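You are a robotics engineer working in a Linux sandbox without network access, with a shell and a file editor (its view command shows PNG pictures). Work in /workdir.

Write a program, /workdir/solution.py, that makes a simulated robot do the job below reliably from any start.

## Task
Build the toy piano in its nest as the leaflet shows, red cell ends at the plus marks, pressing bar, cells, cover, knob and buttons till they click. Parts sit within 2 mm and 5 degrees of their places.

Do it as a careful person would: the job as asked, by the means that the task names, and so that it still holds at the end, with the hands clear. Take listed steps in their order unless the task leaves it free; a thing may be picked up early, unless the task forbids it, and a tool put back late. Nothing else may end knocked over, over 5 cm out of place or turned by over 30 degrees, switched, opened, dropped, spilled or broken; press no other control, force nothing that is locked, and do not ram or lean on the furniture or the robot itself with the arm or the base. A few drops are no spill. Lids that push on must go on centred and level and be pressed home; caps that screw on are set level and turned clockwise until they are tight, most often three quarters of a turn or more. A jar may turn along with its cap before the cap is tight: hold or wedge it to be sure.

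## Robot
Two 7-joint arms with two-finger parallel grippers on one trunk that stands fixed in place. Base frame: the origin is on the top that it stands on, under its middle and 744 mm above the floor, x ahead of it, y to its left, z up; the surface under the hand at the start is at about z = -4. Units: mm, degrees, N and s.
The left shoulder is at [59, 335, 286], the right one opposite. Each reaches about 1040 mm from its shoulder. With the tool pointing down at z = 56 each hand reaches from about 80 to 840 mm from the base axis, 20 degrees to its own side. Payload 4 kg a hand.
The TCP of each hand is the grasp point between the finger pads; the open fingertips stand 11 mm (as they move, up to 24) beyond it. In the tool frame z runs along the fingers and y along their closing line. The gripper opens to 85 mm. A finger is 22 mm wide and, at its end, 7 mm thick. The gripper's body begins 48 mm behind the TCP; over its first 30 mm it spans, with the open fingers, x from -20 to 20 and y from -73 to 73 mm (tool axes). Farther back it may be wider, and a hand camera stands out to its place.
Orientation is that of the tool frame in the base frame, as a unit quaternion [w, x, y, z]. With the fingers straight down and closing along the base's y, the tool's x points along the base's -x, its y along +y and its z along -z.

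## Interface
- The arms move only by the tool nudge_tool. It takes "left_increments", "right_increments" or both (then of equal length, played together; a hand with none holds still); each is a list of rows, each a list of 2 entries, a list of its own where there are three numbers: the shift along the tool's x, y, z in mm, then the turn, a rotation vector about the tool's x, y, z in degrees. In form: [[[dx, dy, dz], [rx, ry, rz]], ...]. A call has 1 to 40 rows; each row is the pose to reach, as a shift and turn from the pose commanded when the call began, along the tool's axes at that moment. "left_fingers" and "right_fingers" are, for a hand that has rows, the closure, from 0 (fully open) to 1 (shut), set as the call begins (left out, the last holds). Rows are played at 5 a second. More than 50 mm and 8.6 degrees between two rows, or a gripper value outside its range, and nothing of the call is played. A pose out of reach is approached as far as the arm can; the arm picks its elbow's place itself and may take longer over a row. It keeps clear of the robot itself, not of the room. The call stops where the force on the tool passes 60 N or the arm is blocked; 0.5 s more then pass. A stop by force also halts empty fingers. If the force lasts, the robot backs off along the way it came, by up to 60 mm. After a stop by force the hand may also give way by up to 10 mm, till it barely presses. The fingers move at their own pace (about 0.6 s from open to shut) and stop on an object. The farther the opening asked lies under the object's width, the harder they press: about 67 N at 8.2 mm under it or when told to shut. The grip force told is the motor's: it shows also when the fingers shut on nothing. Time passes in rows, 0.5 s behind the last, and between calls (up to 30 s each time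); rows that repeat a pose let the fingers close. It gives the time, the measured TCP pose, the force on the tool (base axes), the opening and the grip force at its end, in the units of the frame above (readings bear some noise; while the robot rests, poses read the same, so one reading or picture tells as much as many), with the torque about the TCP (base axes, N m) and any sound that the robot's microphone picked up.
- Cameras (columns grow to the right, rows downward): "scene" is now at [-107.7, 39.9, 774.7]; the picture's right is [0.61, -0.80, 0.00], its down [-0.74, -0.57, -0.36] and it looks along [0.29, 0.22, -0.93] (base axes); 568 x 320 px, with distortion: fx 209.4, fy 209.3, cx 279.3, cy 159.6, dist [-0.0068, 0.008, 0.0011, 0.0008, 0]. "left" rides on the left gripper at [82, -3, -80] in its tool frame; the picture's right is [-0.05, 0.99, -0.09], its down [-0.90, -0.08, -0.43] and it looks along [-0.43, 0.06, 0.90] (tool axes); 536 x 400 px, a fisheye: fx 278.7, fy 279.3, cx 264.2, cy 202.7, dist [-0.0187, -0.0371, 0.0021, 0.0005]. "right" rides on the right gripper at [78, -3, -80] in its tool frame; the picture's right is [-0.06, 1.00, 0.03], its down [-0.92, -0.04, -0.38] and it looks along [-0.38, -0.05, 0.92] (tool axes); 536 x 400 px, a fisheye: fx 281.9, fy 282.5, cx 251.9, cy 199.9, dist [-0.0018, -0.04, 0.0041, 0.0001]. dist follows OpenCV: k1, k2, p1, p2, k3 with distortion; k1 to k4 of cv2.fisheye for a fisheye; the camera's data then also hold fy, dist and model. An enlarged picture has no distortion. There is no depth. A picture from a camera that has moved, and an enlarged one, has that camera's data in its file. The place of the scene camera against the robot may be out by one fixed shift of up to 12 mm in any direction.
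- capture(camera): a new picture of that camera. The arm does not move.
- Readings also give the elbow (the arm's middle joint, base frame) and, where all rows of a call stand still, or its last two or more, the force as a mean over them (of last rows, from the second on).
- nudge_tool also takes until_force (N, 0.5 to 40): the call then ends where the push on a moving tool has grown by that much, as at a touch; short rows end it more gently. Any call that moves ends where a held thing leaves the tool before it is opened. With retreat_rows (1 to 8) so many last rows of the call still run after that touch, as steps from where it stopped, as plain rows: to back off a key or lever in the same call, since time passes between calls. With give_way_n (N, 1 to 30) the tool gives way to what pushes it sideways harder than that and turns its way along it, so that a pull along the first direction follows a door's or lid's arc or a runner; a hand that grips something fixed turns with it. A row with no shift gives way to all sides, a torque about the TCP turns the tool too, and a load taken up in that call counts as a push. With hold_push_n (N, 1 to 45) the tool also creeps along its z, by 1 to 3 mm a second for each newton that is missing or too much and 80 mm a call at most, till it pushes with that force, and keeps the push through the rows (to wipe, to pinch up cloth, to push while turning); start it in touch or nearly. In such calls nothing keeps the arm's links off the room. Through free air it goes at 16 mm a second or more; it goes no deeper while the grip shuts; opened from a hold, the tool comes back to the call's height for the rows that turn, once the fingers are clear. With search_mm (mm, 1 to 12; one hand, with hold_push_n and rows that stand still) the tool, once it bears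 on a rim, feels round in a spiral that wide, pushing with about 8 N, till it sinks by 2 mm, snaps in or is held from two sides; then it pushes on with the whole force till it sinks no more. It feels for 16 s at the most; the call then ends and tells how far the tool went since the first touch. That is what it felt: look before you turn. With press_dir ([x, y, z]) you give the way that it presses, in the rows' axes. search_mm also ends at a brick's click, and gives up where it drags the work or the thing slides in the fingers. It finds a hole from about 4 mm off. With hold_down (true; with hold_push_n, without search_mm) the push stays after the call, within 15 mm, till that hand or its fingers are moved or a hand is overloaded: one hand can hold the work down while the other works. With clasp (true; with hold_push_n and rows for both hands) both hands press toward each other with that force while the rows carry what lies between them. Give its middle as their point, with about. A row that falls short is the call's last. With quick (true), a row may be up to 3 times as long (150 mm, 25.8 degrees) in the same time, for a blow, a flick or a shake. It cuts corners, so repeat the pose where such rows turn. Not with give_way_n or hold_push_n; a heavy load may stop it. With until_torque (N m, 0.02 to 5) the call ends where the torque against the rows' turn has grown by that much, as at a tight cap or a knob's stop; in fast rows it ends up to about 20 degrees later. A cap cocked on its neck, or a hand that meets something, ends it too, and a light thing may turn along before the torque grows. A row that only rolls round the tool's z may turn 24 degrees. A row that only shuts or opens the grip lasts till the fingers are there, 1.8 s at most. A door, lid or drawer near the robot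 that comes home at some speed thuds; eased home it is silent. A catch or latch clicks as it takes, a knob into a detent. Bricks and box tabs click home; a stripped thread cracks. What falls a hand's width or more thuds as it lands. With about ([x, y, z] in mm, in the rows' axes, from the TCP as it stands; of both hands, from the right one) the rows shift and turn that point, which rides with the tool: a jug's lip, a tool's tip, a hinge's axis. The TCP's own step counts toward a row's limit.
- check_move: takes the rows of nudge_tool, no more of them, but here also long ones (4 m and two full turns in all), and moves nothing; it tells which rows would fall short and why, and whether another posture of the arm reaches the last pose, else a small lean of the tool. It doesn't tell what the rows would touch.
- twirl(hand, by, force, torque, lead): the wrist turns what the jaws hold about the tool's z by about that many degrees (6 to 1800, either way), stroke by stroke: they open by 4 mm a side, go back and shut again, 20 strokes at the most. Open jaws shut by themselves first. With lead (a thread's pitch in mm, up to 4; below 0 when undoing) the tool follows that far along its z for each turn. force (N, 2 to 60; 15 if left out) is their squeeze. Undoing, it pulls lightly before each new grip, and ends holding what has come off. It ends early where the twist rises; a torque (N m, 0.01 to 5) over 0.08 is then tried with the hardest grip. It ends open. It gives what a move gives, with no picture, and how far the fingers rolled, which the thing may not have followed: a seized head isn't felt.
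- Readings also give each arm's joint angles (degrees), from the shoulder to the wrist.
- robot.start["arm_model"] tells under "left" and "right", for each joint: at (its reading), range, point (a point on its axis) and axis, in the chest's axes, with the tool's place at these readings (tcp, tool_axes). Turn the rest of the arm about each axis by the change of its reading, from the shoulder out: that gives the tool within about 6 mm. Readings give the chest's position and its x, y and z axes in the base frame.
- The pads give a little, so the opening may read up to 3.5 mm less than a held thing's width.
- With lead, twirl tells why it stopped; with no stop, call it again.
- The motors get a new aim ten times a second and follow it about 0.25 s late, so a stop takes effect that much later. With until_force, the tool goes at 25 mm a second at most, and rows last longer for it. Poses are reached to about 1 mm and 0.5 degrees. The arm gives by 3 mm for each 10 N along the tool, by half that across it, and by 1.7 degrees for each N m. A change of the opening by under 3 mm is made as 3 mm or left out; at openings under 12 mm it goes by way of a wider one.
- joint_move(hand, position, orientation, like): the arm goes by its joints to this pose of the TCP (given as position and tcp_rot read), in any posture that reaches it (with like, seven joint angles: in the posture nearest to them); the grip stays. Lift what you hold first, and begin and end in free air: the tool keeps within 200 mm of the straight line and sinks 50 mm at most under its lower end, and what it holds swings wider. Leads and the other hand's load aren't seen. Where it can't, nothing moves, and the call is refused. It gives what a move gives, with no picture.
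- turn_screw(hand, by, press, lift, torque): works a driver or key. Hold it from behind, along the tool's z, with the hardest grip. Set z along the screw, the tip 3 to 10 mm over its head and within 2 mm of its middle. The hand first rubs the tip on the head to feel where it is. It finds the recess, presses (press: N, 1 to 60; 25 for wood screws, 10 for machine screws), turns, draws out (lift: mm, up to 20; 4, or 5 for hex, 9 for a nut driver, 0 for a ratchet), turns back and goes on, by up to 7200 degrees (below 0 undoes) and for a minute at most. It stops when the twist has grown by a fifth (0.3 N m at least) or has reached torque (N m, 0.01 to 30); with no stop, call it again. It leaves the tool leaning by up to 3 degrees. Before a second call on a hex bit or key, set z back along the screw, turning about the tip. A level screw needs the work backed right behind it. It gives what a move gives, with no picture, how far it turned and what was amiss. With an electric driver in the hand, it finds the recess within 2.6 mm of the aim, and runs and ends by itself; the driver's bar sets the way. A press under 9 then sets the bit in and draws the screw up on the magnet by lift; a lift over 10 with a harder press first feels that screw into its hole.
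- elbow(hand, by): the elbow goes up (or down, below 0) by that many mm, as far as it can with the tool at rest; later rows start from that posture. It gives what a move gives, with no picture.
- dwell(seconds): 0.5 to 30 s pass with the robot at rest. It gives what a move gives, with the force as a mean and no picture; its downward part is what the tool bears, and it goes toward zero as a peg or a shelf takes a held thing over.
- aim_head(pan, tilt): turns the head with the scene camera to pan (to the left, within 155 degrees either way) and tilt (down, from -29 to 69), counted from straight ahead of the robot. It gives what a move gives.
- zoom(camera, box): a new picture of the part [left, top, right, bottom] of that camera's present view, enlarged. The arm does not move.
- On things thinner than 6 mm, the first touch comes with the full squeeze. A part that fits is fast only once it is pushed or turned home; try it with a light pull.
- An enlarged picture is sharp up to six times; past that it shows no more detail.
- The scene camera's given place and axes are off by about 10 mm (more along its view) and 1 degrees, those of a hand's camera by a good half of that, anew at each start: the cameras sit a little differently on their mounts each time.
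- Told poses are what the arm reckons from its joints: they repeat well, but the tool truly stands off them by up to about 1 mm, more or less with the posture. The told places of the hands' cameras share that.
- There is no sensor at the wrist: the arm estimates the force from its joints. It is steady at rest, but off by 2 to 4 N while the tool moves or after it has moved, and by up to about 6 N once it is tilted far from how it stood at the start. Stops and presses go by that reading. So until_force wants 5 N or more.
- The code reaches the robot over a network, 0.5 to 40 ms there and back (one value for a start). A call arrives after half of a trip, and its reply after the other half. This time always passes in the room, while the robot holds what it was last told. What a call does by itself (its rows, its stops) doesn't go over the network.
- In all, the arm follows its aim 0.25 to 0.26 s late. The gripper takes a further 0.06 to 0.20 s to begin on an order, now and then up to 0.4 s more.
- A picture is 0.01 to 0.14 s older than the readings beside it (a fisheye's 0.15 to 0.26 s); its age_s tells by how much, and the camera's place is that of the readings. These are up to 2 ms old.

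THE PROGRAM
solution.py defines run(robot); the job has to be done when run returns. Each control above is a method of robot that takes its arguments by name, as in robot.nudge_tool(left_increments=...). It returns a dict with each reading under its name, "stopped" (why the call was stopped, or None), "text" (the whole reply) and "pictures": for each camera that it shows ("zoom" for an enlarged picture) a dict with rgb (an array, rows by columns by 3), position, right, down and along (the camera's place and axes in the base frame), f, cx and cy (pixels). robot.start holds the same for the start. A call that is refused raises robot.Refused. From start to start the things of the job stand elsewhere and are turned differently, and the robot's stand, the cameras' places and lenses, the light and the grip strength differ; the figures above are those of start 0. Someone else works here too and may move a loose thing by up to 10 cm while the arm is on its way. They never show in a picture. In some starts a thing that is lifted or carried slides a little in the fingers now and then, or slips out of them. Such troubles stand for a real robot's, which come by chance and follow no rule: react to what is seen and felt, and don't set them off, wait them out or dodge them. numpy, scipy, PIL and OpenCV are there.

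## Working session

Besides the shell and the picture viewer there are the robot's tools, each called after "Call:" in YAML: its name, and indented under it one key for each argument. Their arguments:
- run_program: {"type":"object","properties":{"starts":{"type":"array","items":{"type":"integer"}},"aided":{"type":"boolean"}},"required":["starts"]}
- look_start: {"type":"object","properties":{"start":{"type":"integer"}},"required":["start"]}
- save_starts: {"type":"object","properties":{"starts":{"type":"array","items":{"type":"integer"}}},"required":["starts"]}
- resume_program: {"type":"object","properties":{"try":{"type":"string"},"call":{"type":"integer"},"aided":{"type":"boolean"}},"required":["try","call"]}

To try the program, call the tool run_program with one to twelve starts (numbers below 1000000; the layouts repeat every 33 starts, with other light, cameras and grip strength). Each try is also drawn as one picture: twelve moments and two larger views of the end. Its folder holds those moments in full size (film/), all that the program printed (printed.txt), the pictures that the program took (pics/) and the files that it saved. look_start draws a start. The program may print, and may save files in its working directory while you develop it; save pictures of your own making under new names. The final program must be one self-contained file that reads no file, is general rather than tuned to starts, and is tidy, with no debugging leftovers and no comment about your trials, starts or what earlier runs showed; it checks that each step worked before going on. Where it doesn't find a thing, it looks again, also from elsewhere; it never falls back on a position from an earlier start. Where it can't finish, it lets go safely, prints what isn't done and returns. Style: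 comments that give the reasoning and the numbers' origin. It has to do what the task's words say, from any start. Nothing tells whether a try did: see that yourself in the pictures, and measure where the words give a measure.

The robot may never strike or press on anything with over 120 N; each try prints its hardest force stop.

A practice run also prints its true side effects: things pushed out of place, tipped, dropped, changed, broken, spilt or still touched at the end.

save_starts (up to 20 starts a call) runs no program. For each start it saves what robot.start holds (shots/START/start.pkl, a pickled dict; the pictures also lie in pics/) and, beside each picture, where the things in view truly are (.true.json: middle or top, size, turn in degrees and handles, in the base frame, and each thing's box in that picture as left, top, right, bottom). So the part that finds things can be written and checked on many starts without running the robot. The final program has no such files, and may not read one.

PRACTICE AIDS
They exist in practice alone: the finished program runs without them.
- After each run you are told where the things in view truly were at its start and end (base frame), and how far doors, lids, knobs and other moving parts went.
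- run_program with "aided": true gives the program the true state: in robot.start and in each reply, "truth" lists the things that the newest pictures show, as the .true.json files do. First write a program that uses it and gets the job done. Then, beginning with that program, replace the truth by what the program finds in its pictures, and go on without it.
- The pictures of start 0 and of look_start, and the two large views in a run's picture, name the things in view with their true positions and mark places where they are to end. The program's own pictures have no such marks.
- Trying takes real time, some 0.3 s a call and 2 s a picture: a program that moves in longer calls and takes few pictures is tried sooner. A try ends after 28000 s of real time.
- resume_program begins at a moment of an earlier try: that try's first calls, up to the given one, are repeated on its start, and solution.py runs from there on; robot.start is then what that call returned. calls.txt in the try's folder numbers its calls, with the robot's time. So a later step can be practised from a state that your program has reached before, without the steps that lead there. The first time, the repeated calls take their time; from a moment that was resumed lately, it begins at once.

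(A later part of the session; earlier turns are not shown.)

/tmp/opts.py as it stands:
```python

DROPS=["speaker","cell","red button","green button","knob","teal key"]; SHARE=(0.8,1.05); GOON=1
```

```bash
cd /workdir && wc -l src/*.py && grep -n "def " src/l_job.py src/k_*.py | head -120
```

```text
    93 src/a_geom.py
   191 src/b_shape.py
   224 src/c_models.py
   299 src/d_vision.py
    88 src/e_detect.py
   442 src/f_arm.py
   165 src/g_setup.py
   156 src/h_kit.py
   256 src/i_find.py
   277 src/j_plan.py
   162 src/k_search.py
   534 src/l_job.py
  2887 total
src/l_job.py:4:def from_side(wanted):
src/l_job.py:10:    def __init__(self, rig, arms):
src/l_job.py:29:    def seat(self, part, piano=None):
src/l_job.py:36:    def look_from(self, body, cost):
src/l_job.py:49:    def settle(self, part, guess, arm, view, found):
src/l_job.py:53:        def least(body):
src/l_job.py:76:    def inspect(self, part, rough):
src/l_job.py:85:        def cost(arm, T, direction):
src/l_job.py:97:    def look_across(self, part, above):
src/l_job.py:104:    def examine(self, part, rough):
src/l_job.py:114:    def plan(self, part, views):
src/l_job.py:128:        def hindrance(T, *openings):
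src/l_job.py:135:        def hindrance_at_start(T, width, opening):
src/l_job.py:173:    def take(self, part, carry, views):
src/l_job.py:216:    def try_lift(self, part, arm):
src/l_job.py:232:    def caught(self, part):
src/l_job.py:237:    def pull_out(self, arm):
src/l_job.py:260:    def hand_over(self, kind, giver, T, pinch, grasp):
src/l_job.py:277:    def finger_on(self, part, way=0 * X):
src/l_job.py:296:    def slide_out(self, part):
src/l_job.py:310:    def set_aside(self, part, arm, pose):
src/l_job.py:320:    def put_down(self, part, arm):
src/l_job.py:330:    def measure(self, part, arm):
src/l_job.py:344:    def lined_up(self, part, arm):
src/l_job.py:349:    def insert(self, part, arm):
src/l_job.py:353:        def target(height):
src/l_job.py:356:        def jammed():
src/l_job.py:387:    def check_seat(self, part, arm, proud):
src/l_job.py:403:    def press_home(self, part):
src/l_job.py:417:    def advance(self, part):
src/l_job.py:461:    def let_go(self, part):
src/l_job.py:479:    def install(self, part):
src/l_job.py:498:    def misplaced(self):
src/l_job.py:509:    def build(self):
src/l_job.py:526:def run(robot):
src/k_search.py:5:    def __init__(self, arms, base, parts):
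src/k_search.py:19:    def lookouts(self):
src/k_search.py:33:    def survey(self, weights):
src/k_search.py:47:    def note(self, view, middle, reach):
src/k_search.py:67:    def hue_shift(self):
src/k_search.py:73:    def tune(self, part):
src/k_search.py:81:    def could_be(self, part, body):
src/k_search.py:85:    def look_about(self, arm, body):
src/k_search.py:90:    def loose(self, part, body):
src/k_search.py:101:    def forget(self, body):
src/k_search.py:109:    def credit(self, part, body):
src/k_search.py:117:    def next_sighting(self, part):
src/k_search.py:131:    def neighbours(self, body):
src/k_search.py:135:    def free_spots(self, part, attitude):
src/k_search.py:157:def covers(body, other, margin=5):
```

```bash
cd /workdir && ls runs | tail -30 && cat dev/b.sh && cat build.sh
```

```text
065_start266
066_start277
066_start278
066_start279
066_start280
066_start281
066_start282
066_start283
066_start284
066_start285
066_start286
066_start287
067_start287
067_start288
067_start289
067_start290
067_start291
067_start292
067_start293
067_start294
067_start295
067_start296
067_start297
067_start298
068_start299
068_start300
068_start301
068_start302
068_start303
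068_start304
#!/bin/sh
# b.sh 'python settings' [run ck]   dev build
cd /workdir; printf '\n%s\n' "$1" > /tmp/opts.py
[ -n "$2" ] && python -c "
import base64,zlib;print('CK=',base64.b64encode(zlib.compress(open('runs/$2/ck$3.pkl','rb').read())))" >> /tmp/opts.py
./build.sh /tmp/opts.py dev/hooks.py
#!/bin/sh
# usage: build.sh [extra files]   (no extras = final program)
cd /workdir; cat src/*.py "$@" > solution.py; python -m py_compile solution.py && wc -l solution.py
```

```bash
cd /workdir && ./build.sh && cat src/l_job.py
```

```text
2887 solution.py
# ---------------------------------------------------------------------------
# The job.
# ---------------------------------------------------------------------------
def from_side(wanted):
    """The cost of a camera's place, for a look from that direction."""
    return lambda arm, T, direction: np.linalg.norm(direction - wanted) + arm.effort(T) / 150


class Job:
    def __init__(self, rig, arms):
        self.rig, self.arms = rig, arms
        base = base_from_head(self.rig)
        columns = [(*arm.shoulder[:2], 63) for arm in self.arms] + [(-45, 0, 63)]
        self.room = Room(-4, base.pose @ shift(0, 235, -FLOOR_HEIGHT), columns)
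        for arm, other in zip(self.arms, self.arms[::-1]):
            arm.room, arm.other = self.room, other
        # The arm that has the base at the handier distance measures it; the other one then only its own camera.
        first = min(self.arms, key=lambda arm: abs(np.linalg.norm((base.pose[:3, 3] - arm.shoulder)[:2]) - 400))
        base, redness = calibrate(first, base, (40, 40, 12, 5, 0.06), 3)
        self.room.table = base.pose[2, 3] - FLOOR_HEIGHT
        self.room.leaflet = base.pose @ shift(0, 243, -FLOOR_HEIGHT)
        base, more = calibrate(first.other, base, (0.7, 0.7, 0.7, 0.1, 0.001), 2)
        sheet, hues = read_leaflet(self.arms)
        self.room.leaflet = flat(*sheet.pose[:2, 3], self.room.table, yaw_of(base.pose))
        self.parts = parts_list(hues, redness + more)
        self.piano = base       # the base with all that is built in so far
        self.table = Table(self.arms, base, self.parts)

    def seat(self, part, piano=None):
        piano = piano or self.piano
        pose = piano.pose @ part.seat
        pose[:3, 3] = piano.world(part.seat[:3, 3])
        return Body(part.kind.laid, pose, piano.scale)

    # Looking and planning ------------------------------------------------
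    def look_from(self, body, cost):
        """A picture of the body from the cheapest place, by cost(arm, pose, the direction toward the camera)."""
        size = body.size
        places = [(arm, T, unit((T @ arm.mount)[:3, 3] - body.middle)) for arm in self.arms
                  for T in arm.outlooks(body.middle, 185 + 0.35 * size, 4 + size / 17)]
        places.sort(key=lambda place: cost(*place))
        # Where there is no way to one place, there is mostly none to its neighbours.
        for arm, T, _ in places[:2] + places[3::4]:
            with suppress(Setback):
                arm.travel(T, WIDE)
                return arm, arm.look(around(body.middle, size / 2 + 35))
        raise Setback("no camera can get over it")

    def settle(self, part, guess, arm, view, found):
        """Takes the best of what was found for the part, or notes that it is not at the guessed place."""
        refuted = self.table.refuted[part.looks]

        def least(body):
            """Out of all attitudes, some will match half of the edges of nearly anything.

            Once it has been sought in vain a few times, a poorer match has to do. A tray's rim makes
            a poor match for a long part; but those do not roll, and are not moved by over 100 mm.
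            """
            far = np.interp(apart(body, part.body), (120, 300), (0, 0.25))
            return (0.33 if not part.astray else 0.33 + far if part.kind.long else 0.57) - 0.04 * min(len(refuted), 3)

        found = [body for body in found if body.score > least(body) and self.table.loose(part, body) and self.table.could_be(part, body)]
        part.located = bool(found)
        if not found:
            refuted.append(guess)
            if not part.astray and (part.kind.long or len(refuted) > 2):
                # It may have been knocked over, and then looks that sought it upright count for nothing.
                part.astray = True
                refuted.clear()
            self.table.look_about(arm, guess)
            raise Setback("it is not where it was thought to be")
        part.body = max(found, key=lambda body: body.score - apart(body, guess) / 300)
        self.table.note(view, part.body.middle, part.kind.size / 2)
        self.table.forget(part.body)

    def inspect(self, part, rough):
        """Looks at an upright part from above, with the hand that is likely to take it, turned about as it will be then."""
        kind = part.kind
        carry = best_carry(*(holds(self.arms, kind, kind.grips, body, TAKE_GAP) for body in (rough, self.seat(part))), part.failures)

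        # A lamp's reflection can wash out a glossy top, so each look after a miss is from another side.
        misses = len(self.table.refuted[part.looks])
        sight = turn(X * 14 * min(misses, 1)) @ turn(Z * 137 * misses)

        def cost(arm, T, direction):
            likely = carry.manner and arm is carry.manner.arm
            return tilt_of(sight @ toward(direction)) + (gap(T, rough.pose @ carry.take)[1] / 12 if likely else arm.effort(T) / 4 + 20)

        arm, view = self.look_from(rough, cost)
        found = spot(view, part, self.room.table, rough.scale, rough.middle, 30, [replace(rough, score=1.0)])
        self.settle(part, rough, arm, view, found)
        if kind is BAR:
            return [view, self.look_across(part, view)]
        part.body = best_fit(kind, part.body, [view], freedom(kind, 3, 5, 8), widths=(2, 1.2, 0.6, 0.3, 0.2))
        return [view]

    def look_across(self, part, above):
        """From above, the plain bar hardly shows how high its ends are, and one of them may have come off its rail."""
        across = turn(Z * yaw_of(part.body.pose))[:3, 1]
        _, view = self.look_from(part.body, from_side(unit(Z - 0.55 * across * np.sign(across @ self.piano.pose[:3, 1]))))
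        part.body = racked_bar(part.body, [above, view], self.room.table)
        return view

    def examine(self, part, rough):
        """Looks at a part that may lie anyhow, from above and from both sides."""
        across = rough.pose[:3, 0 if part.kind is KEY else 1] * (1, 1, 0)
        views = []
        for wanted in (unit(Z + 0.55 * unit(across)), unit(Z - 0.55 * unit(across)), Z):
            arm, view = self.look_from(rough, from_side(wanted))
            views.insert(0, view)
        self.settle(part, rough, arm, view, [fallen(views, part, rough, self.piano)])
        return views

    def plan(self, part, views):
        """The next carry, and the free spot where it ends if the seat is easier to get to from there.

        There is no carry for a long part that had better be slid away from the leaflet first.
        """
        kind, body = part.kind, part.body
        near, piano = part.bumps + self.table.neighbours(body), None
        if covers(self.piano, body, 20) and not kind.long:
            # In there, each millimetre counts. Found in the same pictures, part and piano share their errors.
            piano = fit(self.piano, views, (1, 1, 0.5, 0, 0, 0, 0), [body])
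        else:
            near.append(self.piano)
        grips = kind.grips + (roomy_grips(kind.grips[0], body, near) if part.astray and kind in (BOARD, BAR) else [])

        def hindrance(T, *openings):
            """The fingers may stop a little short. On the piano, its model tells what is in the way better than a picture or a bump."""
            crowd = np.sqrt(sum(crowding(raised(T, 1 + len(openings) / 2), opening, near) for opening in openings))
            if covers(self.piano, body, -15):
                return crowd * (3 if piano else 12)
            return crowd * 12 + clutter(views[0], body, T, max(openings))

        def hindrance_at_start(T, width, opening):
            return hindrance(T, opening) + (max(tightness(T, width, piano), tightness(T, opening, piano)) if piano else 0)

        start = {}
        if tilt_of(body.pose) < 25:
            start = holds(self.arms, kind, grips, body, TAKE_GAP, hindrance_at_start)
            start = {manner: (cost + part.slip_cost(manner.tilt), grasp) for manner, (cost, grasp) in start.items()}
        # Beside the speaker's ring, a finger's link would pass over the wall by a hair's breadth only.
        sag = shift(Z * -2.5 * (kind is SPEAKER))
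        end = holds(self.arms, kind, grips, self.seat(part).carried(shift(Z * kind.drop)), LEAVE_GAP,
                    lambda T, width, opening: 40 * np.sqrt(crowding(sag @ T, opening, [self.piano])))
        direct = best_carry(start, end, part.failures)
        options = [(direct.cost, direct, None)]
        least = [min((cost for cost, _ in ways.values()), default=np.inf) for ways in (start, end)]
        # Each detour makes the next one dearer, the more so for a long part, which mostly goes back to its rack.
        # The thin board is hard to get off the bare table, so it goes there only as a last resort.
        detour = DETOUR * (1 + part.detours * (3 if kind.long else 1))
        if direct.cost > sum(least) + detour and (kind is not BOARD or direct.cost > 400):
            for pose in itertools.islice(self.table.free_spots(part, np.eye(4)), 0, 200, 5):
                there = holds(self.arms, kind, grips, replace(body, pose=pose), TAKE_GAP)
                first, second = best_carry(start, there, part.failures), best_carry(there, end, part.failures)
                options.append((first.cost + second.cost + detour, first, pose))
                if options[-1][0] < sum(least) + detour + 8:
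                    break
        if part.astray or not start:
            pinches = between_fins(kind.pinches, body, self.piano) if kind.long and covers(self.piano, body) else kind.pinches
            pinch = best_pinch(self.arms, part, pinches, hindrance, piano)
            options.append((pinch.cost + detour + least[1], pinch, None))
        x, y, _ = apply(inv(self.room.leaflet), body.middle)
        # A poor match may be the rack's rim, and the rack must stay where it is.
        if kind.long and abs(x) < 212 and y > -25 and body.score > 0.3:
            options.append((200 * (not part.failures), None, None))
        cost, carry, pose = min(options, key=lambda option: option[0])
        if cost == np.inf:
            raise Setback("no hand can get at it")
        return carry, pose

    # Taking --------------------------------------------------------------
    def take(self, part, carry, views):
        arm, grip, kind, body = carry.manner.arm, carry.manner.grip, part.kind, part.body
        T, width = body.pose_at(grip.place[0]) @ carry.take, grip.width * body.scale
        arm.travel(raised(T, 45), width + carry.spare)
        if arm.feel(raised(T, grip.depth + 16)) > 4:
            raise Setback("the hand met something above it")
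        # This last picture, at a slant, gives the height, and shows whether the part is still there.
        views = views + [arm.look(body.world(body.shape.corners() * 1.1 + np.sign(body.shape.corners()) * 10))]
        body = fit(sighted(body, views[0]), views, (1, 1, 6, 0, 0, 0, 0), search=(0, 0, span(9, 0.5), 0, 0, 0, 0))
        body = best_fit(kind, centred(body), views, freedom(kind, 1, 1, 3), [self.piano])
        if not part.astray:
            # From above alone, a part that leans on something may seem to lean the other way.
            level = replace(body, pose=flat(*body.pose[:3, 3], yaw_of(body.pose)))
            spread = np.multiply(freedom(kind, 2, 5, min(1000 / kind.size, 15))[:6], (1, 1, 1, 1, 1, 0.3))
            body = second_opinion(kind, body, level, spread, views, freedom(kind, 1, 1, 3), [self.piano])
        body = fit(body, views[-1:], freedom(kind, 0.7, 0.2, 0.3), [self.piano], widths=(0.8, 0.5, 0.3, 0.2))
        if body.score < (0.45 if part.astray else 0.6):
            raise Setback("it does not lie as it was seen")
        part.body = body
        if part.home is None:
            part.home = flat(*body.pose[:3, 3], yaw_of(body.pose))
        T = body.pose_at(grip.place[0]) @ carry.take
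        if arm.clearance(T) < -10:
            raise Setback("the hand has no room to take it that way")
        # The lower finger of a leaning hand meets the table early.
        sunk = self.room.table - apply(T, finger_points(arm.opening))[:, 2].min()
        slack = max(grip.slack, (3.5 + kind.long) * part.astray, sunk + 2)
        if arm.feel(raised(T, grip.depth + 5)) > 3 or arm.feel(T, 3) > slack:
            part.bumps.append(Body(fingertip_marks(arm.opening), arm.pose))
            raise Setback("the fingers met something beside it")
        if arm.pose[2, 3] > T[2, 3] + 0.7:
            # Pressed on what it lies on with 10 to 15 N, the pads do not ride up over a thin part.
            arm.move(shift(Z * (-4 if kind is BOARD else -2.5)) @ arm.aim)
        try:
            arm.close_on(width, kind.squeeze)
        finally:
            if arm.opening > width + 3:
                part.bumps.append(Body(fingertip_marks(arm.opening), raised(arm.pose, 5)))
        # The pads centre it and square it up; what else the hand was off by stays.
        off = inv(T) @ arm.pose
        off = shift(off[:3, 3] * (1, 0, 1)) @ turn(rotvec(off) * Y)
        arm.load, arm.droop = Body(kind.laid, inv(carry.leave @ off), body.scale), kind.droop

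    def try_lift(self, part, arm):
        """Lifts a part off the piano by 9 mm, and lets go again if that comes along: the fingers may have got one of its walls too."""
        grasp = arm.pose
        arm.ease()
        arm.move(shift(Z * 9) @ arm.aim, 3)
        load = arm.load.carried(arm.pose)
        piano = replace(self.piano, pivot=inv(self.piano.pose) @ shift(load.middle))
        refit = partial(fit, piano, [arm.look(around(load.middle, 60))], others=[load], widths=(0.8, 0.5))
        stayed = refit((0.5, 0.5, 0.3, 0, 0, 0, 0))
        risen = refit((1, 1, 5, 2, 2, 0, 0), search=(span(1.5, 0.5), span(1.5, 0.5), np.arange(12), span(4, 1), span(4, 1), 0, 0))
        if risen.score > max(stayed.score + 0.05, 0.6) and (risen.pose @ risen.pivot)[2, 3] > load.middle[2] + 4:
            arm.feel(grasp, 3)
            arm.release(LEAVE_GAP)
            part.dropped = True
            raise Setback("the piano comes up with it")

    def caught(self, part):
        """Whether it is a cell that has fallen with its middle in a seat, where the catch holds it however it is turned."""
        x, y, z = self.piano.local(part.body.middle)
        return part.kind is CELL and z < 17.5 and np.hypot(np.subtract(CELL_X, x), y - 41).min() < 4

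    def pull_out(self, arm):
        """Draws the held cell out of a catch. The other hand holds the piano down, which would else come along."""
        helper = arm.other
        load, arm.load, helper.parked = arm.load, None, False
        for U in braces(arm, arm.pose, self.piano):
            with suppress(Setback):
                helper.fly(U @ shift(Z * -90), 0)
                break
        else:
            raise Setback("the other hand cannot hold the piano down")
        try:
            if helper.feel(shift(Z * 10) @ U) > 3 or helper.feel(shift(Z * -6) @ U, 2) < 2:
                raise Setback("the other hand does not bear on the key bar")
            helper.press(35, hold_down=True)
            arm.move(shift(Z * 20) @ arm.aim, 1)
            if not arm.holding or arm.read("ft_force")[2] < -10:
                arm.release(LEAVE_GAP)
                raise Setback("the catch does not let go of it")
            arm.load = load
        finally:
            helper.ease()
            helper.move(helper.aim @ shift(Z * -90), 12)

    def hand_over(self, kind, giver, T, pinch, grasp):
        """The other hand takes the part in the air, from its top side."""
        taker, width = giver.other, pinch.width * giver.load.scale
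        giver.travel(T)
        U = giver.pose @ giver.load.pose @ grasp
        taker.parked = False
        taker.fly(U @ shift(Z * -90), width + MEET_GAP)
        try:
            if taker.feel(U) > 3:
                raise Setback("the hands do not get close enough to each other")
            taker.close_on(width, kind.squeeze)
            taker.load, taker.droop, giver.load = replace(giver.load, pose=inv(grasp)), 2 * kind.droop, None
        finally:
            free = giver if taker.load else taker
            free.grip(free.opening + MEET_GAP)
            free.move(free.aim @ shift(Z * -90), 12)

    def finger_on(self, part, way=0 * X):
        """Sets shut fingertips on the middle of the part's top, with a hand that can go that way from there.

        Upright, their flat ends keep it level; tilted, they bear with one corner, and may cock it.
        """
        top = part.body.world((0, part.kind.grips[0].place[1], part.kind.shape.corners()[-1, 2]))
        options = []
        for arm, heading, tilt in itertools.product(self.arms, range(0, 360, 15), (0, 3, 10, 20, 30, 40)):
            T = shift(top) @ hand_pose(heading, tilt) @ shift(min(2 * tilt, 10), 0, -fingertip(0))
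            cost = tilt + 10 * max(0, 3 - arm.clearance(T, 0)) if way.any() else 10 * tilt
            options.append((cost + arm.strain(0, T, shift(Z * 70) @ T, shift(way) @ T) + arm.effort(T), arm, T))
        cost, arm, T = min(options, key=lambda option: option[0])
        if cost == np.inf:
            raise Setback("no finger can get at it")
        arm.travel(shift(Z * 12) @ T, 0)
        arm.feel(shift(Z * 12) @ T)
        arm.feel(shift(Z * -4) @ T, 2)
        return arm

    def slide_out(self, part):
        """Slides a long part along the leaflet's foot, where no finger fits behind it, till its middle is well beside the sheet."""
        way = self.room.leaflet[:3, 0] * (-290 - apply(inv(self.room.leaflet), part.body.middle)[0])
        # Even drawn slowly, it follows the fingers by only 90 percent.
        arm = self.finger_on(part, way / 0.9)
        arm.press(10)
        # In the shadows there, touch tells better than a picture whether a level part has really left its rack.
        if abs(part.body.pose[2, 2]) < 0.9 or apply(arm.pose, Z * fingertip(0))[2] < self.room.table + 15:
            arm.drag(way / 0.9, 10)
            part.body, part.astray = part.body.carried(shift(way)), True
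        arm.move(shift(Z * 25) @ arm.aim, 8)
        part.bumps, part.failures = [], []

    # Setting down --------------------------------------------------------
    def set_aside(self, part, arm, pose):
        T = pose @ inv(arm.load.pose)
        arm.travel(T)
        if arm.feel(shift(Z * 12) @ T) > 3:
            raise Setback("something is in the way on the free spot")
        arm.feel(shift(Z * -6) @ T, 2)
        part.body, part.bumps = replace(arm.load, pose=pose), []
        part.astray |= part.kind.long
        arm.release(TAKE_GAP)

    def put_down(self, part, arm):
        """Sets the held part on a free spot: upright if the grasp allows, else as it lay."""
        attitude = np.eye(4) if stands_up(inv(arm.load.pose)) else turn(rotvec(turn(Z * -yaw_of(part.body.pose)) @ part.body.pose))
        spots = list(itertools.islice(self.table.free_spots(part, attitude), 300))
        costs = [arm.strain(WIDE, pose @ inv(arm.load.pose), shift(Z * 90) @ pose @ inv(arm.load.pose))
                 + i / 10 + 200 * (part.kind is BOARD and i > 1) for i, pose in enumerate(spots)]
        if min(costs, default=np.inf) == np.inf:
            raise Setback("there is no free spot to set it down")
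        self.set_aside(part, arm, spots[int(np.argmin(costs))])

    def measure(self, part, arm):
        """Finds the held part and the piano in the same pictures, so that the arm's own errors cancel; gives the seat."""
        kind, expected = part.kind, arm.load.carried(arm.pose)
        views = arm.look_over(expected) + [arm.look(around(self.seat(part).middle, 75))]
        expected = replace(expected, pivot=inv(arm.load.pose) @ shift(Z * 20))
        doubt, widths = (2, 0.5, 1, 1, 3, 0 if kind.repeat == ROUND else 1, 0), (0.8, 0.5, 0.3, 0.2)
        load = best_fit(kind, expected, views, doubt, widths=widths, search=(span(4, 0.5), 0, span(2, 0.5), 0, span(3, 0.5), 0, 0))
        # It may have slid or swung in the plane of the pads.
        load = second_opinion(kind, load, load, (6, 0, 4, 0, 8, 0), views, doubt)
        if load.score < 0.4:
            raise Setback("it does not sit in the fingers as it was taken")
        arm.load = load.carried(inv(arm.pose))
        return self.seat(part, fit(self.piano, views, (0.7, 0.7, 0.5, 0.1, 0.1, 0.15, 0), [load], widths=widths))

    def lined_up(self, part, arm):
        """Whether the held part is right over its seat: it sinks just as well where it has slid off beside its pins."""
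        seat = self.measure(part, arm)
        return part.kind.misfit(arm.load.carried(arm.pose), seat, np.inf) < 3

    def insert(self, part, arm):
        """Lowers the held part onto its pins or into its rim by feel, presses it if it should click, and lets go."""
        kind, seat = part.kind, self.seat(part)

        def target(height):
            return shift(Z * height) @ seat.pose @ inv(arm.load.pose)

        def jammed():
            return arm.pose[2, 3] > target(max(kind.drop + 1.5, kind.entry - 3.5))[2, 3]

        if kind.long:
            carry_askew(arm, target(kind.entry + 20))
        if kind in (SPEAKER, CELL) and not covers(self.piano, part.body, -20):
            carry_round(arm, target(kind.entry + 20), self.piano)
        arm.travel(target(kind.entry + 20))
        arm.move(target(kind.entry + 20), 12)
        seat = self.measure(part, arm)
        for attempt in range(3):
            arm.feel(target(kind.entry + 4))
            seat = self.measure(part, arm)
            arm.move(target(kind.entry + 2))
            arm.feel(target(kind.drop or -1.5), 2)
            if not jammed():
                break
            if attempt:
                arm.press(10, search_mm=3)
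                if self.rig.clicked or not jammed() and self.lined_up(part, arm):
                    break
            arm.ease()
            arm.feel(shift(Z * (target(kind.entry + 4) - arm.aim)[2, 3]) @ arm.aim)
        else:
            raise Setback("it jams above its seat")
        if kind.clicks:
            # Pushed harder than they squeeze, the pads would slide down the part.
            with suppress(Setback):
                arm.press_till_click(min(float(arm.read("grip_force")) + 6, 45))
        arm.release(LEAVE_GAP)

    def check_seat(self, part, arm, proud):
        """Looks whether the part lies on its seat, or up to that far above it. One picture tells the height to 2 mm."""
        seat = self.seat(part)
        self.room.allow_for(seat)
        arm.move(arm.aloft(arm.aim))
        arm.grip(70)
        views, widths = arm.look_over(seat), (0.8, 0.5, 0.3, 0.2)
        piano = fit(self.piano, views, (0.7, 0.7, 0.5, 0.1, 0.1, 0.15, 0), [seat], widths=widths)
        seat = self.seat(part, piano)
        refit = partial(best_fit, BAR) if part.kind is BAR else fit
        part.body = refit(centred(seat), views, freedom(part.kind, 1, 1, 2), [piano],
                          search=(span(2, 0.5), span(2, 0.5), np.arange(-1, proud + 3, 0.5), 0, 0, 0, 0))
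        if part.body.score < 0.6 or part.kind.misfit(part.body, seat, proud) > 3 + proud / 4:
            part.astray = True
            raise Setback("it has come to lie off its seat")

    def press_home(self, part):
        """Presses on the part till it clicks."""
        arm = self.finger_on(part)
        arm.press_till_click(50)
        arm.ease()
        arm.move(shift(Z * 25) @ arm.aim, 8)
        if not self.rig.clicked:
            if part.kind is BAR and part.astray and BAR.misfit(part.body, self.seat(part)) < 2.5:
                # It looks the same from below, and goes down just as far, but clicks only the right way up.
                part.body = turned(part.body, DOWN)
            part.astray = True
            raise Setback("it does not click")

    # One part after the other --------------------------------------------
    def advance(self, part):
        """Takes the part once, and brings it to its seat or to a better place."""
        self.table.tune(part)
        rough = part.body
        if not part.located:
            rough, part.bumps = self.table.next_sighting(part), []
            part.body = part.body or rough
        views = (self.examine if part.astray else self.inspect)(part, rough)
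        if part.kind.misfit(part.body, self.seat(part), 4 * part.kind.clicks) < 2.5 and part.dropped == part.kind.clicks:
            # What has merely fallen onto its seat is lifted and set down properly, unless a catch has hold of it.
            if part.kind.clicks:
                part.dropped = False
                self.press_home(part)
            part.seated = True
            return
        carry, aside = self.plan(part, views)
        if carry is None:
            return self.slide_out(part)
        arm = carry.manner.arm
        part.failures.append(carry.manner)
        part.dropped = self.rig.clicked = False
        self.take(part, carry, views)
        if self.caught(part):
            self.pull_out(arm)
        elif covers(self.piano, part.body, -10):
            self.try_lift(part, arm)
        part.detours += isinstance(carry.manner.grip, Pinch) or aside is not None
        if isinstance(carry.manner.grip, Pinch):
            if not stands_up(carry.leave) and (place := meeting(arm, part.kind)):
                self.hand_over(part.kind, arm, *place)
                arm = arm.other
            self.put_down(part, arm)
        elif aside is not None:
            self.set_aside(part, arm, aside)
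        else:
            self.insert(part, arm)
            if not part.kind.clicks:
                self.check_seat(part, arm, 0)
            elif not self.rig.clicked:
                self.check_seat(part, arm, 4)
                self.press_home(part)
            part.seated = True
        part.failures.pop()

    def let_go(self, part):
        """Leaves both hands empty and clear, whatever went wrong."""
        for arm in sorted(self.arms, key=lambda arm: arm.load is not None):
            if arm.load and arm.holding:
                with suppress(Setback):
                    arm.ease()
                    self.put_down(part, arm)
            if arm.load and arm.holding:
                with suppress(Setback):
                    arm.feel(shift(Z * (self.room.table - arm.aim[2, 3])) @ arm.aim, 10)
            if arm.load:
                last = arm.load.carried(arm.pose)
                part.body = Body(last.shape, flat(*last.pose[:2, 3], self.room.table + 20, yaw_of(last.pose)), last.scale)
                part.astray, part.bumps = True, []
                part.dropped = (last.pose - self.seat(part).pose)[2, 3] > 30
            if arm.load or arm.aloft(arm.pose)[2, 3] > arm.pose[2, 3] + 10:
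                arm.release(LEAVE_GAP)

    def install(self, part):
        setbacks, self.rig.clicked = 0, False
        for _ in range(16):
            try:
                self.advance(part)
            except Setback as setback:
                print(f"{part.name}: {setback}")
                with suppress(Setback):
                    self.let_go(part)
                setbacks += 1
                part.astray |= setbacks > 4
                # Pulling at a part that has clicked home would lift the piano out of its nest.
                part.seated = part.kind.clicks and self.rig.clicked and not part.dropped
            if part.seated:
                self.piano = replace(self.piano, shape=self.piano.shape.joined(part.kind.laid, part.seat[:3, 3]))
                self.room.allow_for(self.piano)
                return
        raise Lost(f"the {part.name} could not be fitted")

    def misplaced(self):
        """Of the parts that still show, the names of those that a last look does not find on their seats."""
        arm, view = self.look_from(self.piano, from_side(Z))
        piano = fit(self.piano, [view], (2, 2, 0.5, 0, 0, 0.5, 0), search=(span(3, 0.5), span(3, 0.5), 0, 0, 0, 0, 0))
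        seats = {part: self.seat(part, piano) for part in self.parts if part.kind in (KEY, COVER, KNOB, BUTTON)}
        for part, seat in seats.items():
            others = [other for other in seats.values() if other is not seat]
            body = fit(centred(seat), [arm.look(around(seat.middle, seat.size / 2))], freedom(part.kind, 1, 0, 1), others)
            if body.score < 0.55 or part.kind.misfit(body, seat) > 2:
                yield part.name

    def build(self):
        while self.table.unseen.mean() > 0.1 and self.table.survey(1):
            pass
        try:
            for part in self.parts:
                self.install(part)
            doubtful = ", ".join(self.misplaced())
            print(f"All parts are fitted, but these do not look right: {doubtful}." if doubtful else "The piano is built.")
        except Setback as setback:
            print(f"All parts are fitted, but there was no last look: {setback}.")
        except Lost as loss:
            print(f"Stopped, as {loss}. Not fitted: {', '.join(part.name for part in self.parts if not part.seated)}.")
        for arm in self.arms:
            with suppress(Setback):
                arm.park()


def run(robot):
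    rig = Rig(robot)
    arms = [Arm(rig, side) for side in ("left", "right")]
    for _ in range(3):
        try:
            return Job(rig, arms).build()
        except Setback as setback:
            print(f"Setting up: {setback}")
    print("Nothing is built.")
```

```bash
cd /workdir && cat src/j_plan.py
```

```text
# ---------------------------------------------------------------------------
# Choosing the hand and the grasp.
# ---------------------------------------------------------------------------
TAKE_GAP, LEAVE_GAP = 8.0, 3.5      # how much wider than a part the fingers stand to take it and to let it go
MEET_GAP = 20.0                     # and to take it from the other hand
DETOUR = 45                         # the cost of setting a part down on the way and taking it anew


@cache
def grasp_pose(grip, scale, heading, tilt):
    """The TCP in the part's frame. The hand tilts about its closing line, so the pads stay flat on the part."""
    x, up = (a.ravel() for a in np.meshgrid(span(11, 0.25), np.arange(0, 30, 0.25)))
    pad = np.column_stack([x, 0 * x, fingertip(grip.width * scale) - up])
    rounded = np.hypot(np.maximum(np.abs(x) - 8, 0), np.maximum(3 - up, 0)) <= 3
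    pad = apply(hand_pose(heading, tilt), pad[rounded])
    lift = grip.tips * scale - pad[:, 2].min()
    touch = pad[pad[:, 2] + lift < grip.top * scale].mean(0)
    return shift(*(np.array(grip.place) * scale - touch[:2]), lift) @ hand_pose(heading, tilt)


def finger_points(opening):
    """Points all over the last 30 mm of both fingers: the pads, and the links behind them."""
    x, y, up = (a.ravel() for a in np.meshgrid(np.linspace(-1, 1, 14), span(1, 0.2), (0, 4, 7.5, 12.5, 18, 24, 30)))
    pads = np.column_stack([10 * x, np.copysign(opening / 2, y) + 6.6 * y, fingertip(opening) - up])
    links = pads * (0.8, 1, 1) + np.outer(y * np.interp(up, (7.5, 12.5), (4.7, 6.6)), Y)
    return np.vstack([pads, links[up > 7]])


def fingertip_marks(opening):
    """Two slabs just beyond the fingertips, to stand for whatever they have run into."""
    marks = Shape()
    for y in (-opening / 2 - 6.6, opening / 2):
        marks.box((-8, y, fingertip(opening) - 1), (8, y + 6.6, fingertip(opening) + 3), edges=False)
    return marks


def crowding(T, opening, obstacles):
    """How many of the fingers' points lie in or under these bodies."""
    points = apply(T, finger_points(opening))
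    return sum(body.shape.hides(body.local(points), body.local(T[:3, 3] + 1e4 * Z), 0.2).sum() for body in obstacles)


@lru_cache(32)
def finger_skin(opening):
    """Points 1.2 mm apart on both fingers: the pads with their rounded corners, the links, and the knuckles' undersides."""
    x, y, up = np.meshgrid(span(19.2, 1.2), np.arange(0, 17, 1.1), np.arange(0, 41, 1.2))
    pad = (np.hypot(np.maximum(np.abs(x) - 8, 0), np.maximum(3 - up, 0)) < 3.1) & (y < 6.7)
    link = (np.abs(x) < 8.5) & (up > 7) & (y < np.interp(up, (7.5, 12.5), (11.3, 13.3)))
    solid = pad | link | (up > 40)
    skin = solid & ~binary_erosion(solid)
    return np.vstack([np.stack([x, g * (opening / 2 + y), fingertip(opening) - up], axis=-1)[skin] for g in (-1, 1)])


@lru_cache(1)
def reliefs(shape):
    """The shape's heights within 160 mm of its origin, in cells of 0.25 mm, with its outlines grown by 0, 0.5, 1 and 1.5 mm."""
    heights = np.full((1280, 1280), -99, np.float32)
    for corners in sorted(shape.solids(), key=lambda corners: corners[:, 2].max()):
        cv2.fillConvexPoly(heights, cv2.convexHull(np.int32(corners[:, :2] * 4 + 640.5)), corners[:, 2].max())
    return np.dstack([cv2.dilate(heights, cv2.getStructuringElement(cv2.MORPH_ELLIPSE, (size, size))) for size in (1, 5, 9, 13)])


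def tightness(T, opening, piano):
    """A cost for the odds that the piano stops the fingers 1.5 to 3.5 mm short of T. They miss their aim by some 0.7 mm."""
    points = apply(inv(piano.pose) @ T, finger_skin(opening)) / piano.scale
    x, y = np.clip(points[:, :2] * 4 + 640.5, 0, 1279).astype(int).T
    short = (reliefs(piano.shape)[y, x] - points[:, 2:]).max(0)
    return np.interp(short, (1.5, 3.5), (0, 1)) @ (150, 60, 25, 10) + 4 * max(short[0], 0)


def clutter(view, body, T, opening):
    """A cost for the edges that the view shows beside the body, where the fingertips would come down.

    A few millimetres of a cradle outweigh a detour. The edges beside a long part are mostly those of its rack, well below it.
    """
    tip = fingertip(opening)
    profile = ((11.5, -3, 0), (11.5, 7.5, 0), (11.5, -3, 8), (11.5, 7.5, 8), (8.5, 11.5, 8))
    prints = [apply(T, [(a * x, g * (opening / 2 + y), tip - z) for a in (-1, 1) for x, y, z in profile]) for g in (-1, 1)]
    px = view.f / view.project(body.middle)[1]
    own = view.silhouette([body.world(corners) for corners in body.shape.solids()])
    own = cv2.dilate(own, np.ones((int(3 * px) | 1,) * 2))
    steps, details = (np.count_nonzero(edges & (view.silhouette(prints) > own)) / px for edges in (view.steps, view.details))
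    return min(1.5 * steps + 22 * np.sqrt(details), 30 if body.size > 150 else 200)


@dataclass(frozen=True)
class Manner:
    """How a part sits in a hand."""
    arm: Arm
    grip: object        # a Grip or a Pinch
    heading: int
    tilt: int


def roomy_grips(grip, body, obstacles):
    """The grip moved along the body to where the fingers have most room: between two fins, they have 1 mm to spare."""
    grips = [replace(grip, place=(grip.place[0] + x, 0), cost=abs(x) / 3) for x in span(14, 1)]
    found = []
    for tilt, yaw in itertools.product((0, 13), (0, 180)):
        crowds = [crowding(raised(body.pose @ turn(Z * yaw) @ grasp_pose(other, body.scale, 0, tilt), 3),
                           grip.width * body.scale + TAKE_GAP, obstacles) + other.cost for other in grips]
        found.append(grips[2 + np.argmin(np.convolve(crowds, (1, 2, 3, 2, 1), "valid"))])
    return found


def holds(arms, kind, grips, body, spare, hindrance=lambda T, width, opening: 0):
    """The ways to hold the body, as {manner: (cost, grasp)}, each at its best turn within the part's symmetry.

    A cost of 10 is about as bad as a tilt of 20 degrees. hindrance gives the cost of what is in the way of the fingers.
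    """
    found = {}
    for grip, back, tilt in itertools.product(dict.fromkeys(grips), (0, 180), (0, 13, -13, 20, -20, 30, 40, 50)):
        if back and kind.repeat < 360:
            continue
        width, opening = grip.width * body.scale, grip.width * body.scale + spare
        for yaw in range(0, 360, kind.repeat):
            grasp = turn(Z * yaw) @ grasp_pose(grip, body.scale, grip.heading + back, tilt)
            T = body.pose @ grasp
            strains = {arm: arm.strain(opening, T, shift(Z * 70) @ T) for arm in arms}
            if min(strains.values()) < np.inf:
                # Tilted backward, the camera comes low and sees the part at a glancing angle.
                cost = grip.cost + max(tilt ** 2 / 40, -1.5 * tilt) + hindrance(T, width, opening)
                for arm, strain in strains.items():
                    manner = Manner(arm, grip, grip.heading + back, tilt)
                    if cost + strain < found.get(manner, [np.inf])[0]:
                        found[manner] = (cost + strain, grasp)
    return found


@dataclass
class Carry:
    """One hand takes a part with one grasp and sets it down with another that the part's symmetry makes alike."""
    cost: float
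    manner: Manner
    take: np.ndarray
    leave: np.ndarray
    spare: float = TAKE_GAP


def best_carry(start, end, failures):
    """The cheapest manner that both sets of holds share; one that has failed costs more each time, and so does its arm."""
    carries = [Carry(start[manner][0] + end[manner][0] + sum(20 * (other == manner) + 8 * (other.arm is manner.arm) for other in failures),
                     manner, start[manner][1], end[manner][1]) for manner in start if manner in end]
    return min(carries, key=lambda carry: carry.cost, default=Carry(np.inf, None, None, None))


def pinch_poses(pinch, body, tilts):
    """Costs, sides, tilts and poses of the TCP for that pinch. The pads square up a part that sits 24 degrees askew."""
    frame = body.pose_at(pinch.place[0])
    line = frame[:3, :3] @ pinch.line
    heading, slope = np.degrees([np.arctan2(line[1], line[0]), np.arcsin(np.clip(line[2], -1, 1))])
    for side, tilt, askew in itertools.product((90, -90), tilts, span(24, 8)):
        lean = slope - askew * np.copysign(1, slope)
        # Leaning more than the part does is a last resort, to keep off a wall.
        excess = max(0, -8 - askew, askew - np.clip(abs(slope), 8, 16))
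        # Leaning farther, the knuckles would come down to the height of the base's pins.
        if abs(lean) < 36:
            yield (lean ** 2 / 30 + tilt ** 2 / 60 + 1.3 * abs(askew) + 12 * excess + abs(pinch.place[0]) / 2, side, tilt,
                   shift(apply(frame, np.array(pinch.place) * body.scale)) @ turn(unit(np.cross(line, Z)) * lean)
                   @ hand_pose(heading + side, tilt) @ shift(Z * (pinch.reach - fingertip(pinch.width))))


def stands_up(grasp):
    """Whether the hand can set the part upright on the table with this grasp."""
    return grasp[2, 2] < -0.6 and abs(grasp[2, 1]) < 0.45


def between_fins(pinches, body, piano):
    """The pinches of a long part that lies on the base, slid so that every other one is between two fins."""
    slide = round((body.local(piano.world((KEY_X[4], -45, 0)))[0] + 7) % 14 - 7)
    return [replace(pinch, place=(pinch.place[0] + slide, *pinch.place[1:])) for pinch in pinches]


def threaded(pinch, T, piano):
    """The cost, pose and spare opening that get the fingers in between the piano's parts best, for that pinch at about T."""
    options, width = [], pinch.width * piano.scale
    for slide in span(pinch.play, 1):
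        U = T @ shift(X * slide)
        shut = tightness(U, width, piano)
        options += [(max(shut, tightness(U, width + spare, piano)) + 1.5 * abs(slide) + 3 * (TAKE_GAP - spare), U, spare)
                    for spare in (TAKE_GAP, TAKE_GAP / 2)]
    return min(options, key=lambda option: option[0])


def best_pinch(arms, part, pinches, hindrance, piano=None):
    """How to pick up a part that lies anyhow, in or at the piano if that is given.

    hindrance(T, *openings) gives the cost of what else is in the way.
    """
    best = Carry(np.inf, None, None, None)
    poses = [(pinch, *pose) for pinch in pinches for pose in pinch_poses(pinch, part.body, (0, 20, 45))]
    for pinch, cost, side, tilt, T in sorted(poses, key=lambda pose: pose[1]):
        if cost > best.cost:
            break
        tight, T, spare = threaded(pinch, T, piano) if piano else (0, T, TAKE_GAP)
        width, grasp = pinch.width * part.body.scale, inv(part.body.pose_at(pinch.place[0])) @ T
        cost += tight + hindrance(T, width, width + spare) + DETOUR * (not stands_up(grasp)) + part.slip_cost(tilt)
        for arm in arms:
            manner = Manner(arm, pinch, side, tilt)
            failed = sum(other.grip == pinch for other in part.failures) + part.failures.count(manner)
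            carry = Carry(cost + arm.strain(width + spare, T, raised(T, 70)) + 15 * failed, manner, grasp, grasp, spare)
            best = min(best, carry, key=lambda carry: carry.cost)
    return best


def carry_askew(arm, T):
    """Brings a long part to above T, turned by 30 degrees on the way, unless it has to turn farther anyhow.

    Should it fall, it then comes to lie across the base's walls and rail, not in a groove too narrow for the fingers.
    """
    here, there = arm.aloft(arm.aim), arm.aloft(T)
    ways = [(0, [])]
    for yaw, share in itertools.product((30, -30, 20, -20), (0, 0.1, 0.2)):
        poses = [U @ arm.load.pose @ turn(Z * yaw) @ inv(arm.load.pose) for U in (blend(here, there, share), there)]
        poses = [U for U in poses if arm.strain(arm.opening, U) < 40 and arm.clearance(U, load=arm.load) > 10]
        if gap(here, there)[1] < 90:
            ways.append((50 * share + sum(arm.strain(arm.opening, U) - 40 - 2 * abs(yaw) for U in poses), poses))
    for U in min(ways, key=lambda way: way[0])[1]:
        arm.travel(U)


def carry_round(arm, T, piano):
    """Brings a part that belongs in the piano's back half to behind T, round the piano.

    Should it fall, it then does not come to lie among the cells' clips, where the fingers hardly fit.
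    """
    here, there = piano.local(arm.aim[:3, 3]), piano.local(T[:3, 3])
    for x in (np.clip(here[0], -160, 160), there[0]):
        U = arm.aloft(shift(piano.world((x, 108, there[2])) - T[:3, 3]) @ T)
        if arm.strain(arm.opening, U) < 40 and arm.clearance(U, load=arm.load) > 10:
            arm.travel(U)


def room_between(balls, others):
    return np.min(np.linalg.norm(balls[:, None, :3] - others[:, :3], axis=2) - balls[:, 3:] - others[:, 3])


def braces(arm, T, piano):
    """Poses in which the other hand's shut fingers bear on the key bar, the closest to that arm's hand at T first."""
    helper, options = arm.other, []
    taken = np.vstack([arm.balls(U, 30) for U in (T, shift(Z * 25) @ T)])
    for x, heading, tilt in itertools.product(span(100, 20), range(0, 360, 20), (20, 35, 50)):
        U = shift(piano.world((x, 0, 33.6))) @ hand_pose(heading, tilt) @ shift(10, 0, -fingertip(0))
        way = (U, U @ shift(Z * -90))
        # Each hand comes from its own side.
        if U[1, 2] * arm.sign > 0.25 and all(room_between(taken, helper.balls(V, 0)) > 8 for V in way):
            options.append((gap(U, T)[0] + tilt / 2 + sum(helper.strain(0, V) for V in way), U))
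    return [U for cost, U in sorted(options, key=lambda option: option[0]) if cost < np.inf]


def meeting(giver, kind):
    """Where the hands can meet in the air so that the other one takes the load from its top side.

    Gives the giver's pose, the taker's pinch and its grasp, or None.
    """
    taker, load = giver.other, giver.load
    own, grasps = giver.balls(np.eye(4)), []
    for pinch in kind.pinches:
        for cost, _, _, grasp in pinch_poses(pinch, Body(kind.laid, np.eye(4), load.scale), (0, 20)):
            room = room_between(own, taker.balls(load.pose @ grasp, pinch.width + MEET_GAP))
            if room > 5:
                grasps.append((cost + 3 * max(0, 15 - room) + gap(load.pose @ grasp, np.eye(4))[0] / 2, pinch, grasp))
    options = [(np.inf, None)]
    places = [(280, 0), (360, 0), (440, 0), (360, 120), (360, -120)]
    for (cost, pinch, grasp), place, lean, spin in itertools.product(
            sorted(grasps, key=lambda option: option[0])[:6], places, (45, 70, 90), range(0, 360, 30)):
        T = shift(*place, giver.room.table + 200) @ turn(X * -giver.sign * lean) @ hand_pose(spin, 0)
        U = T @ load.pose @ grasp
        # Each hand comes from its own side. The limp strip must not stand on end.
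        if U[1, 2] * giver.sign > 0.4 and U[2, 2] < 0.3:
            for arm, V in ((giver, T), (taker, U)):
                drawn_back = V @ shift(Z * -90)
                cost += arm.strain(WIDE, V, drawn_back) + 3 * max(0, 50 - arm.clearance(drawn_back, WIDE))
            options.append((cost + 100 * kind.long * abs((T @ load.pose)[2, 0]), (T, pinch, grasp)))
    return min(options, key=lambda option: option[0])[1]
```

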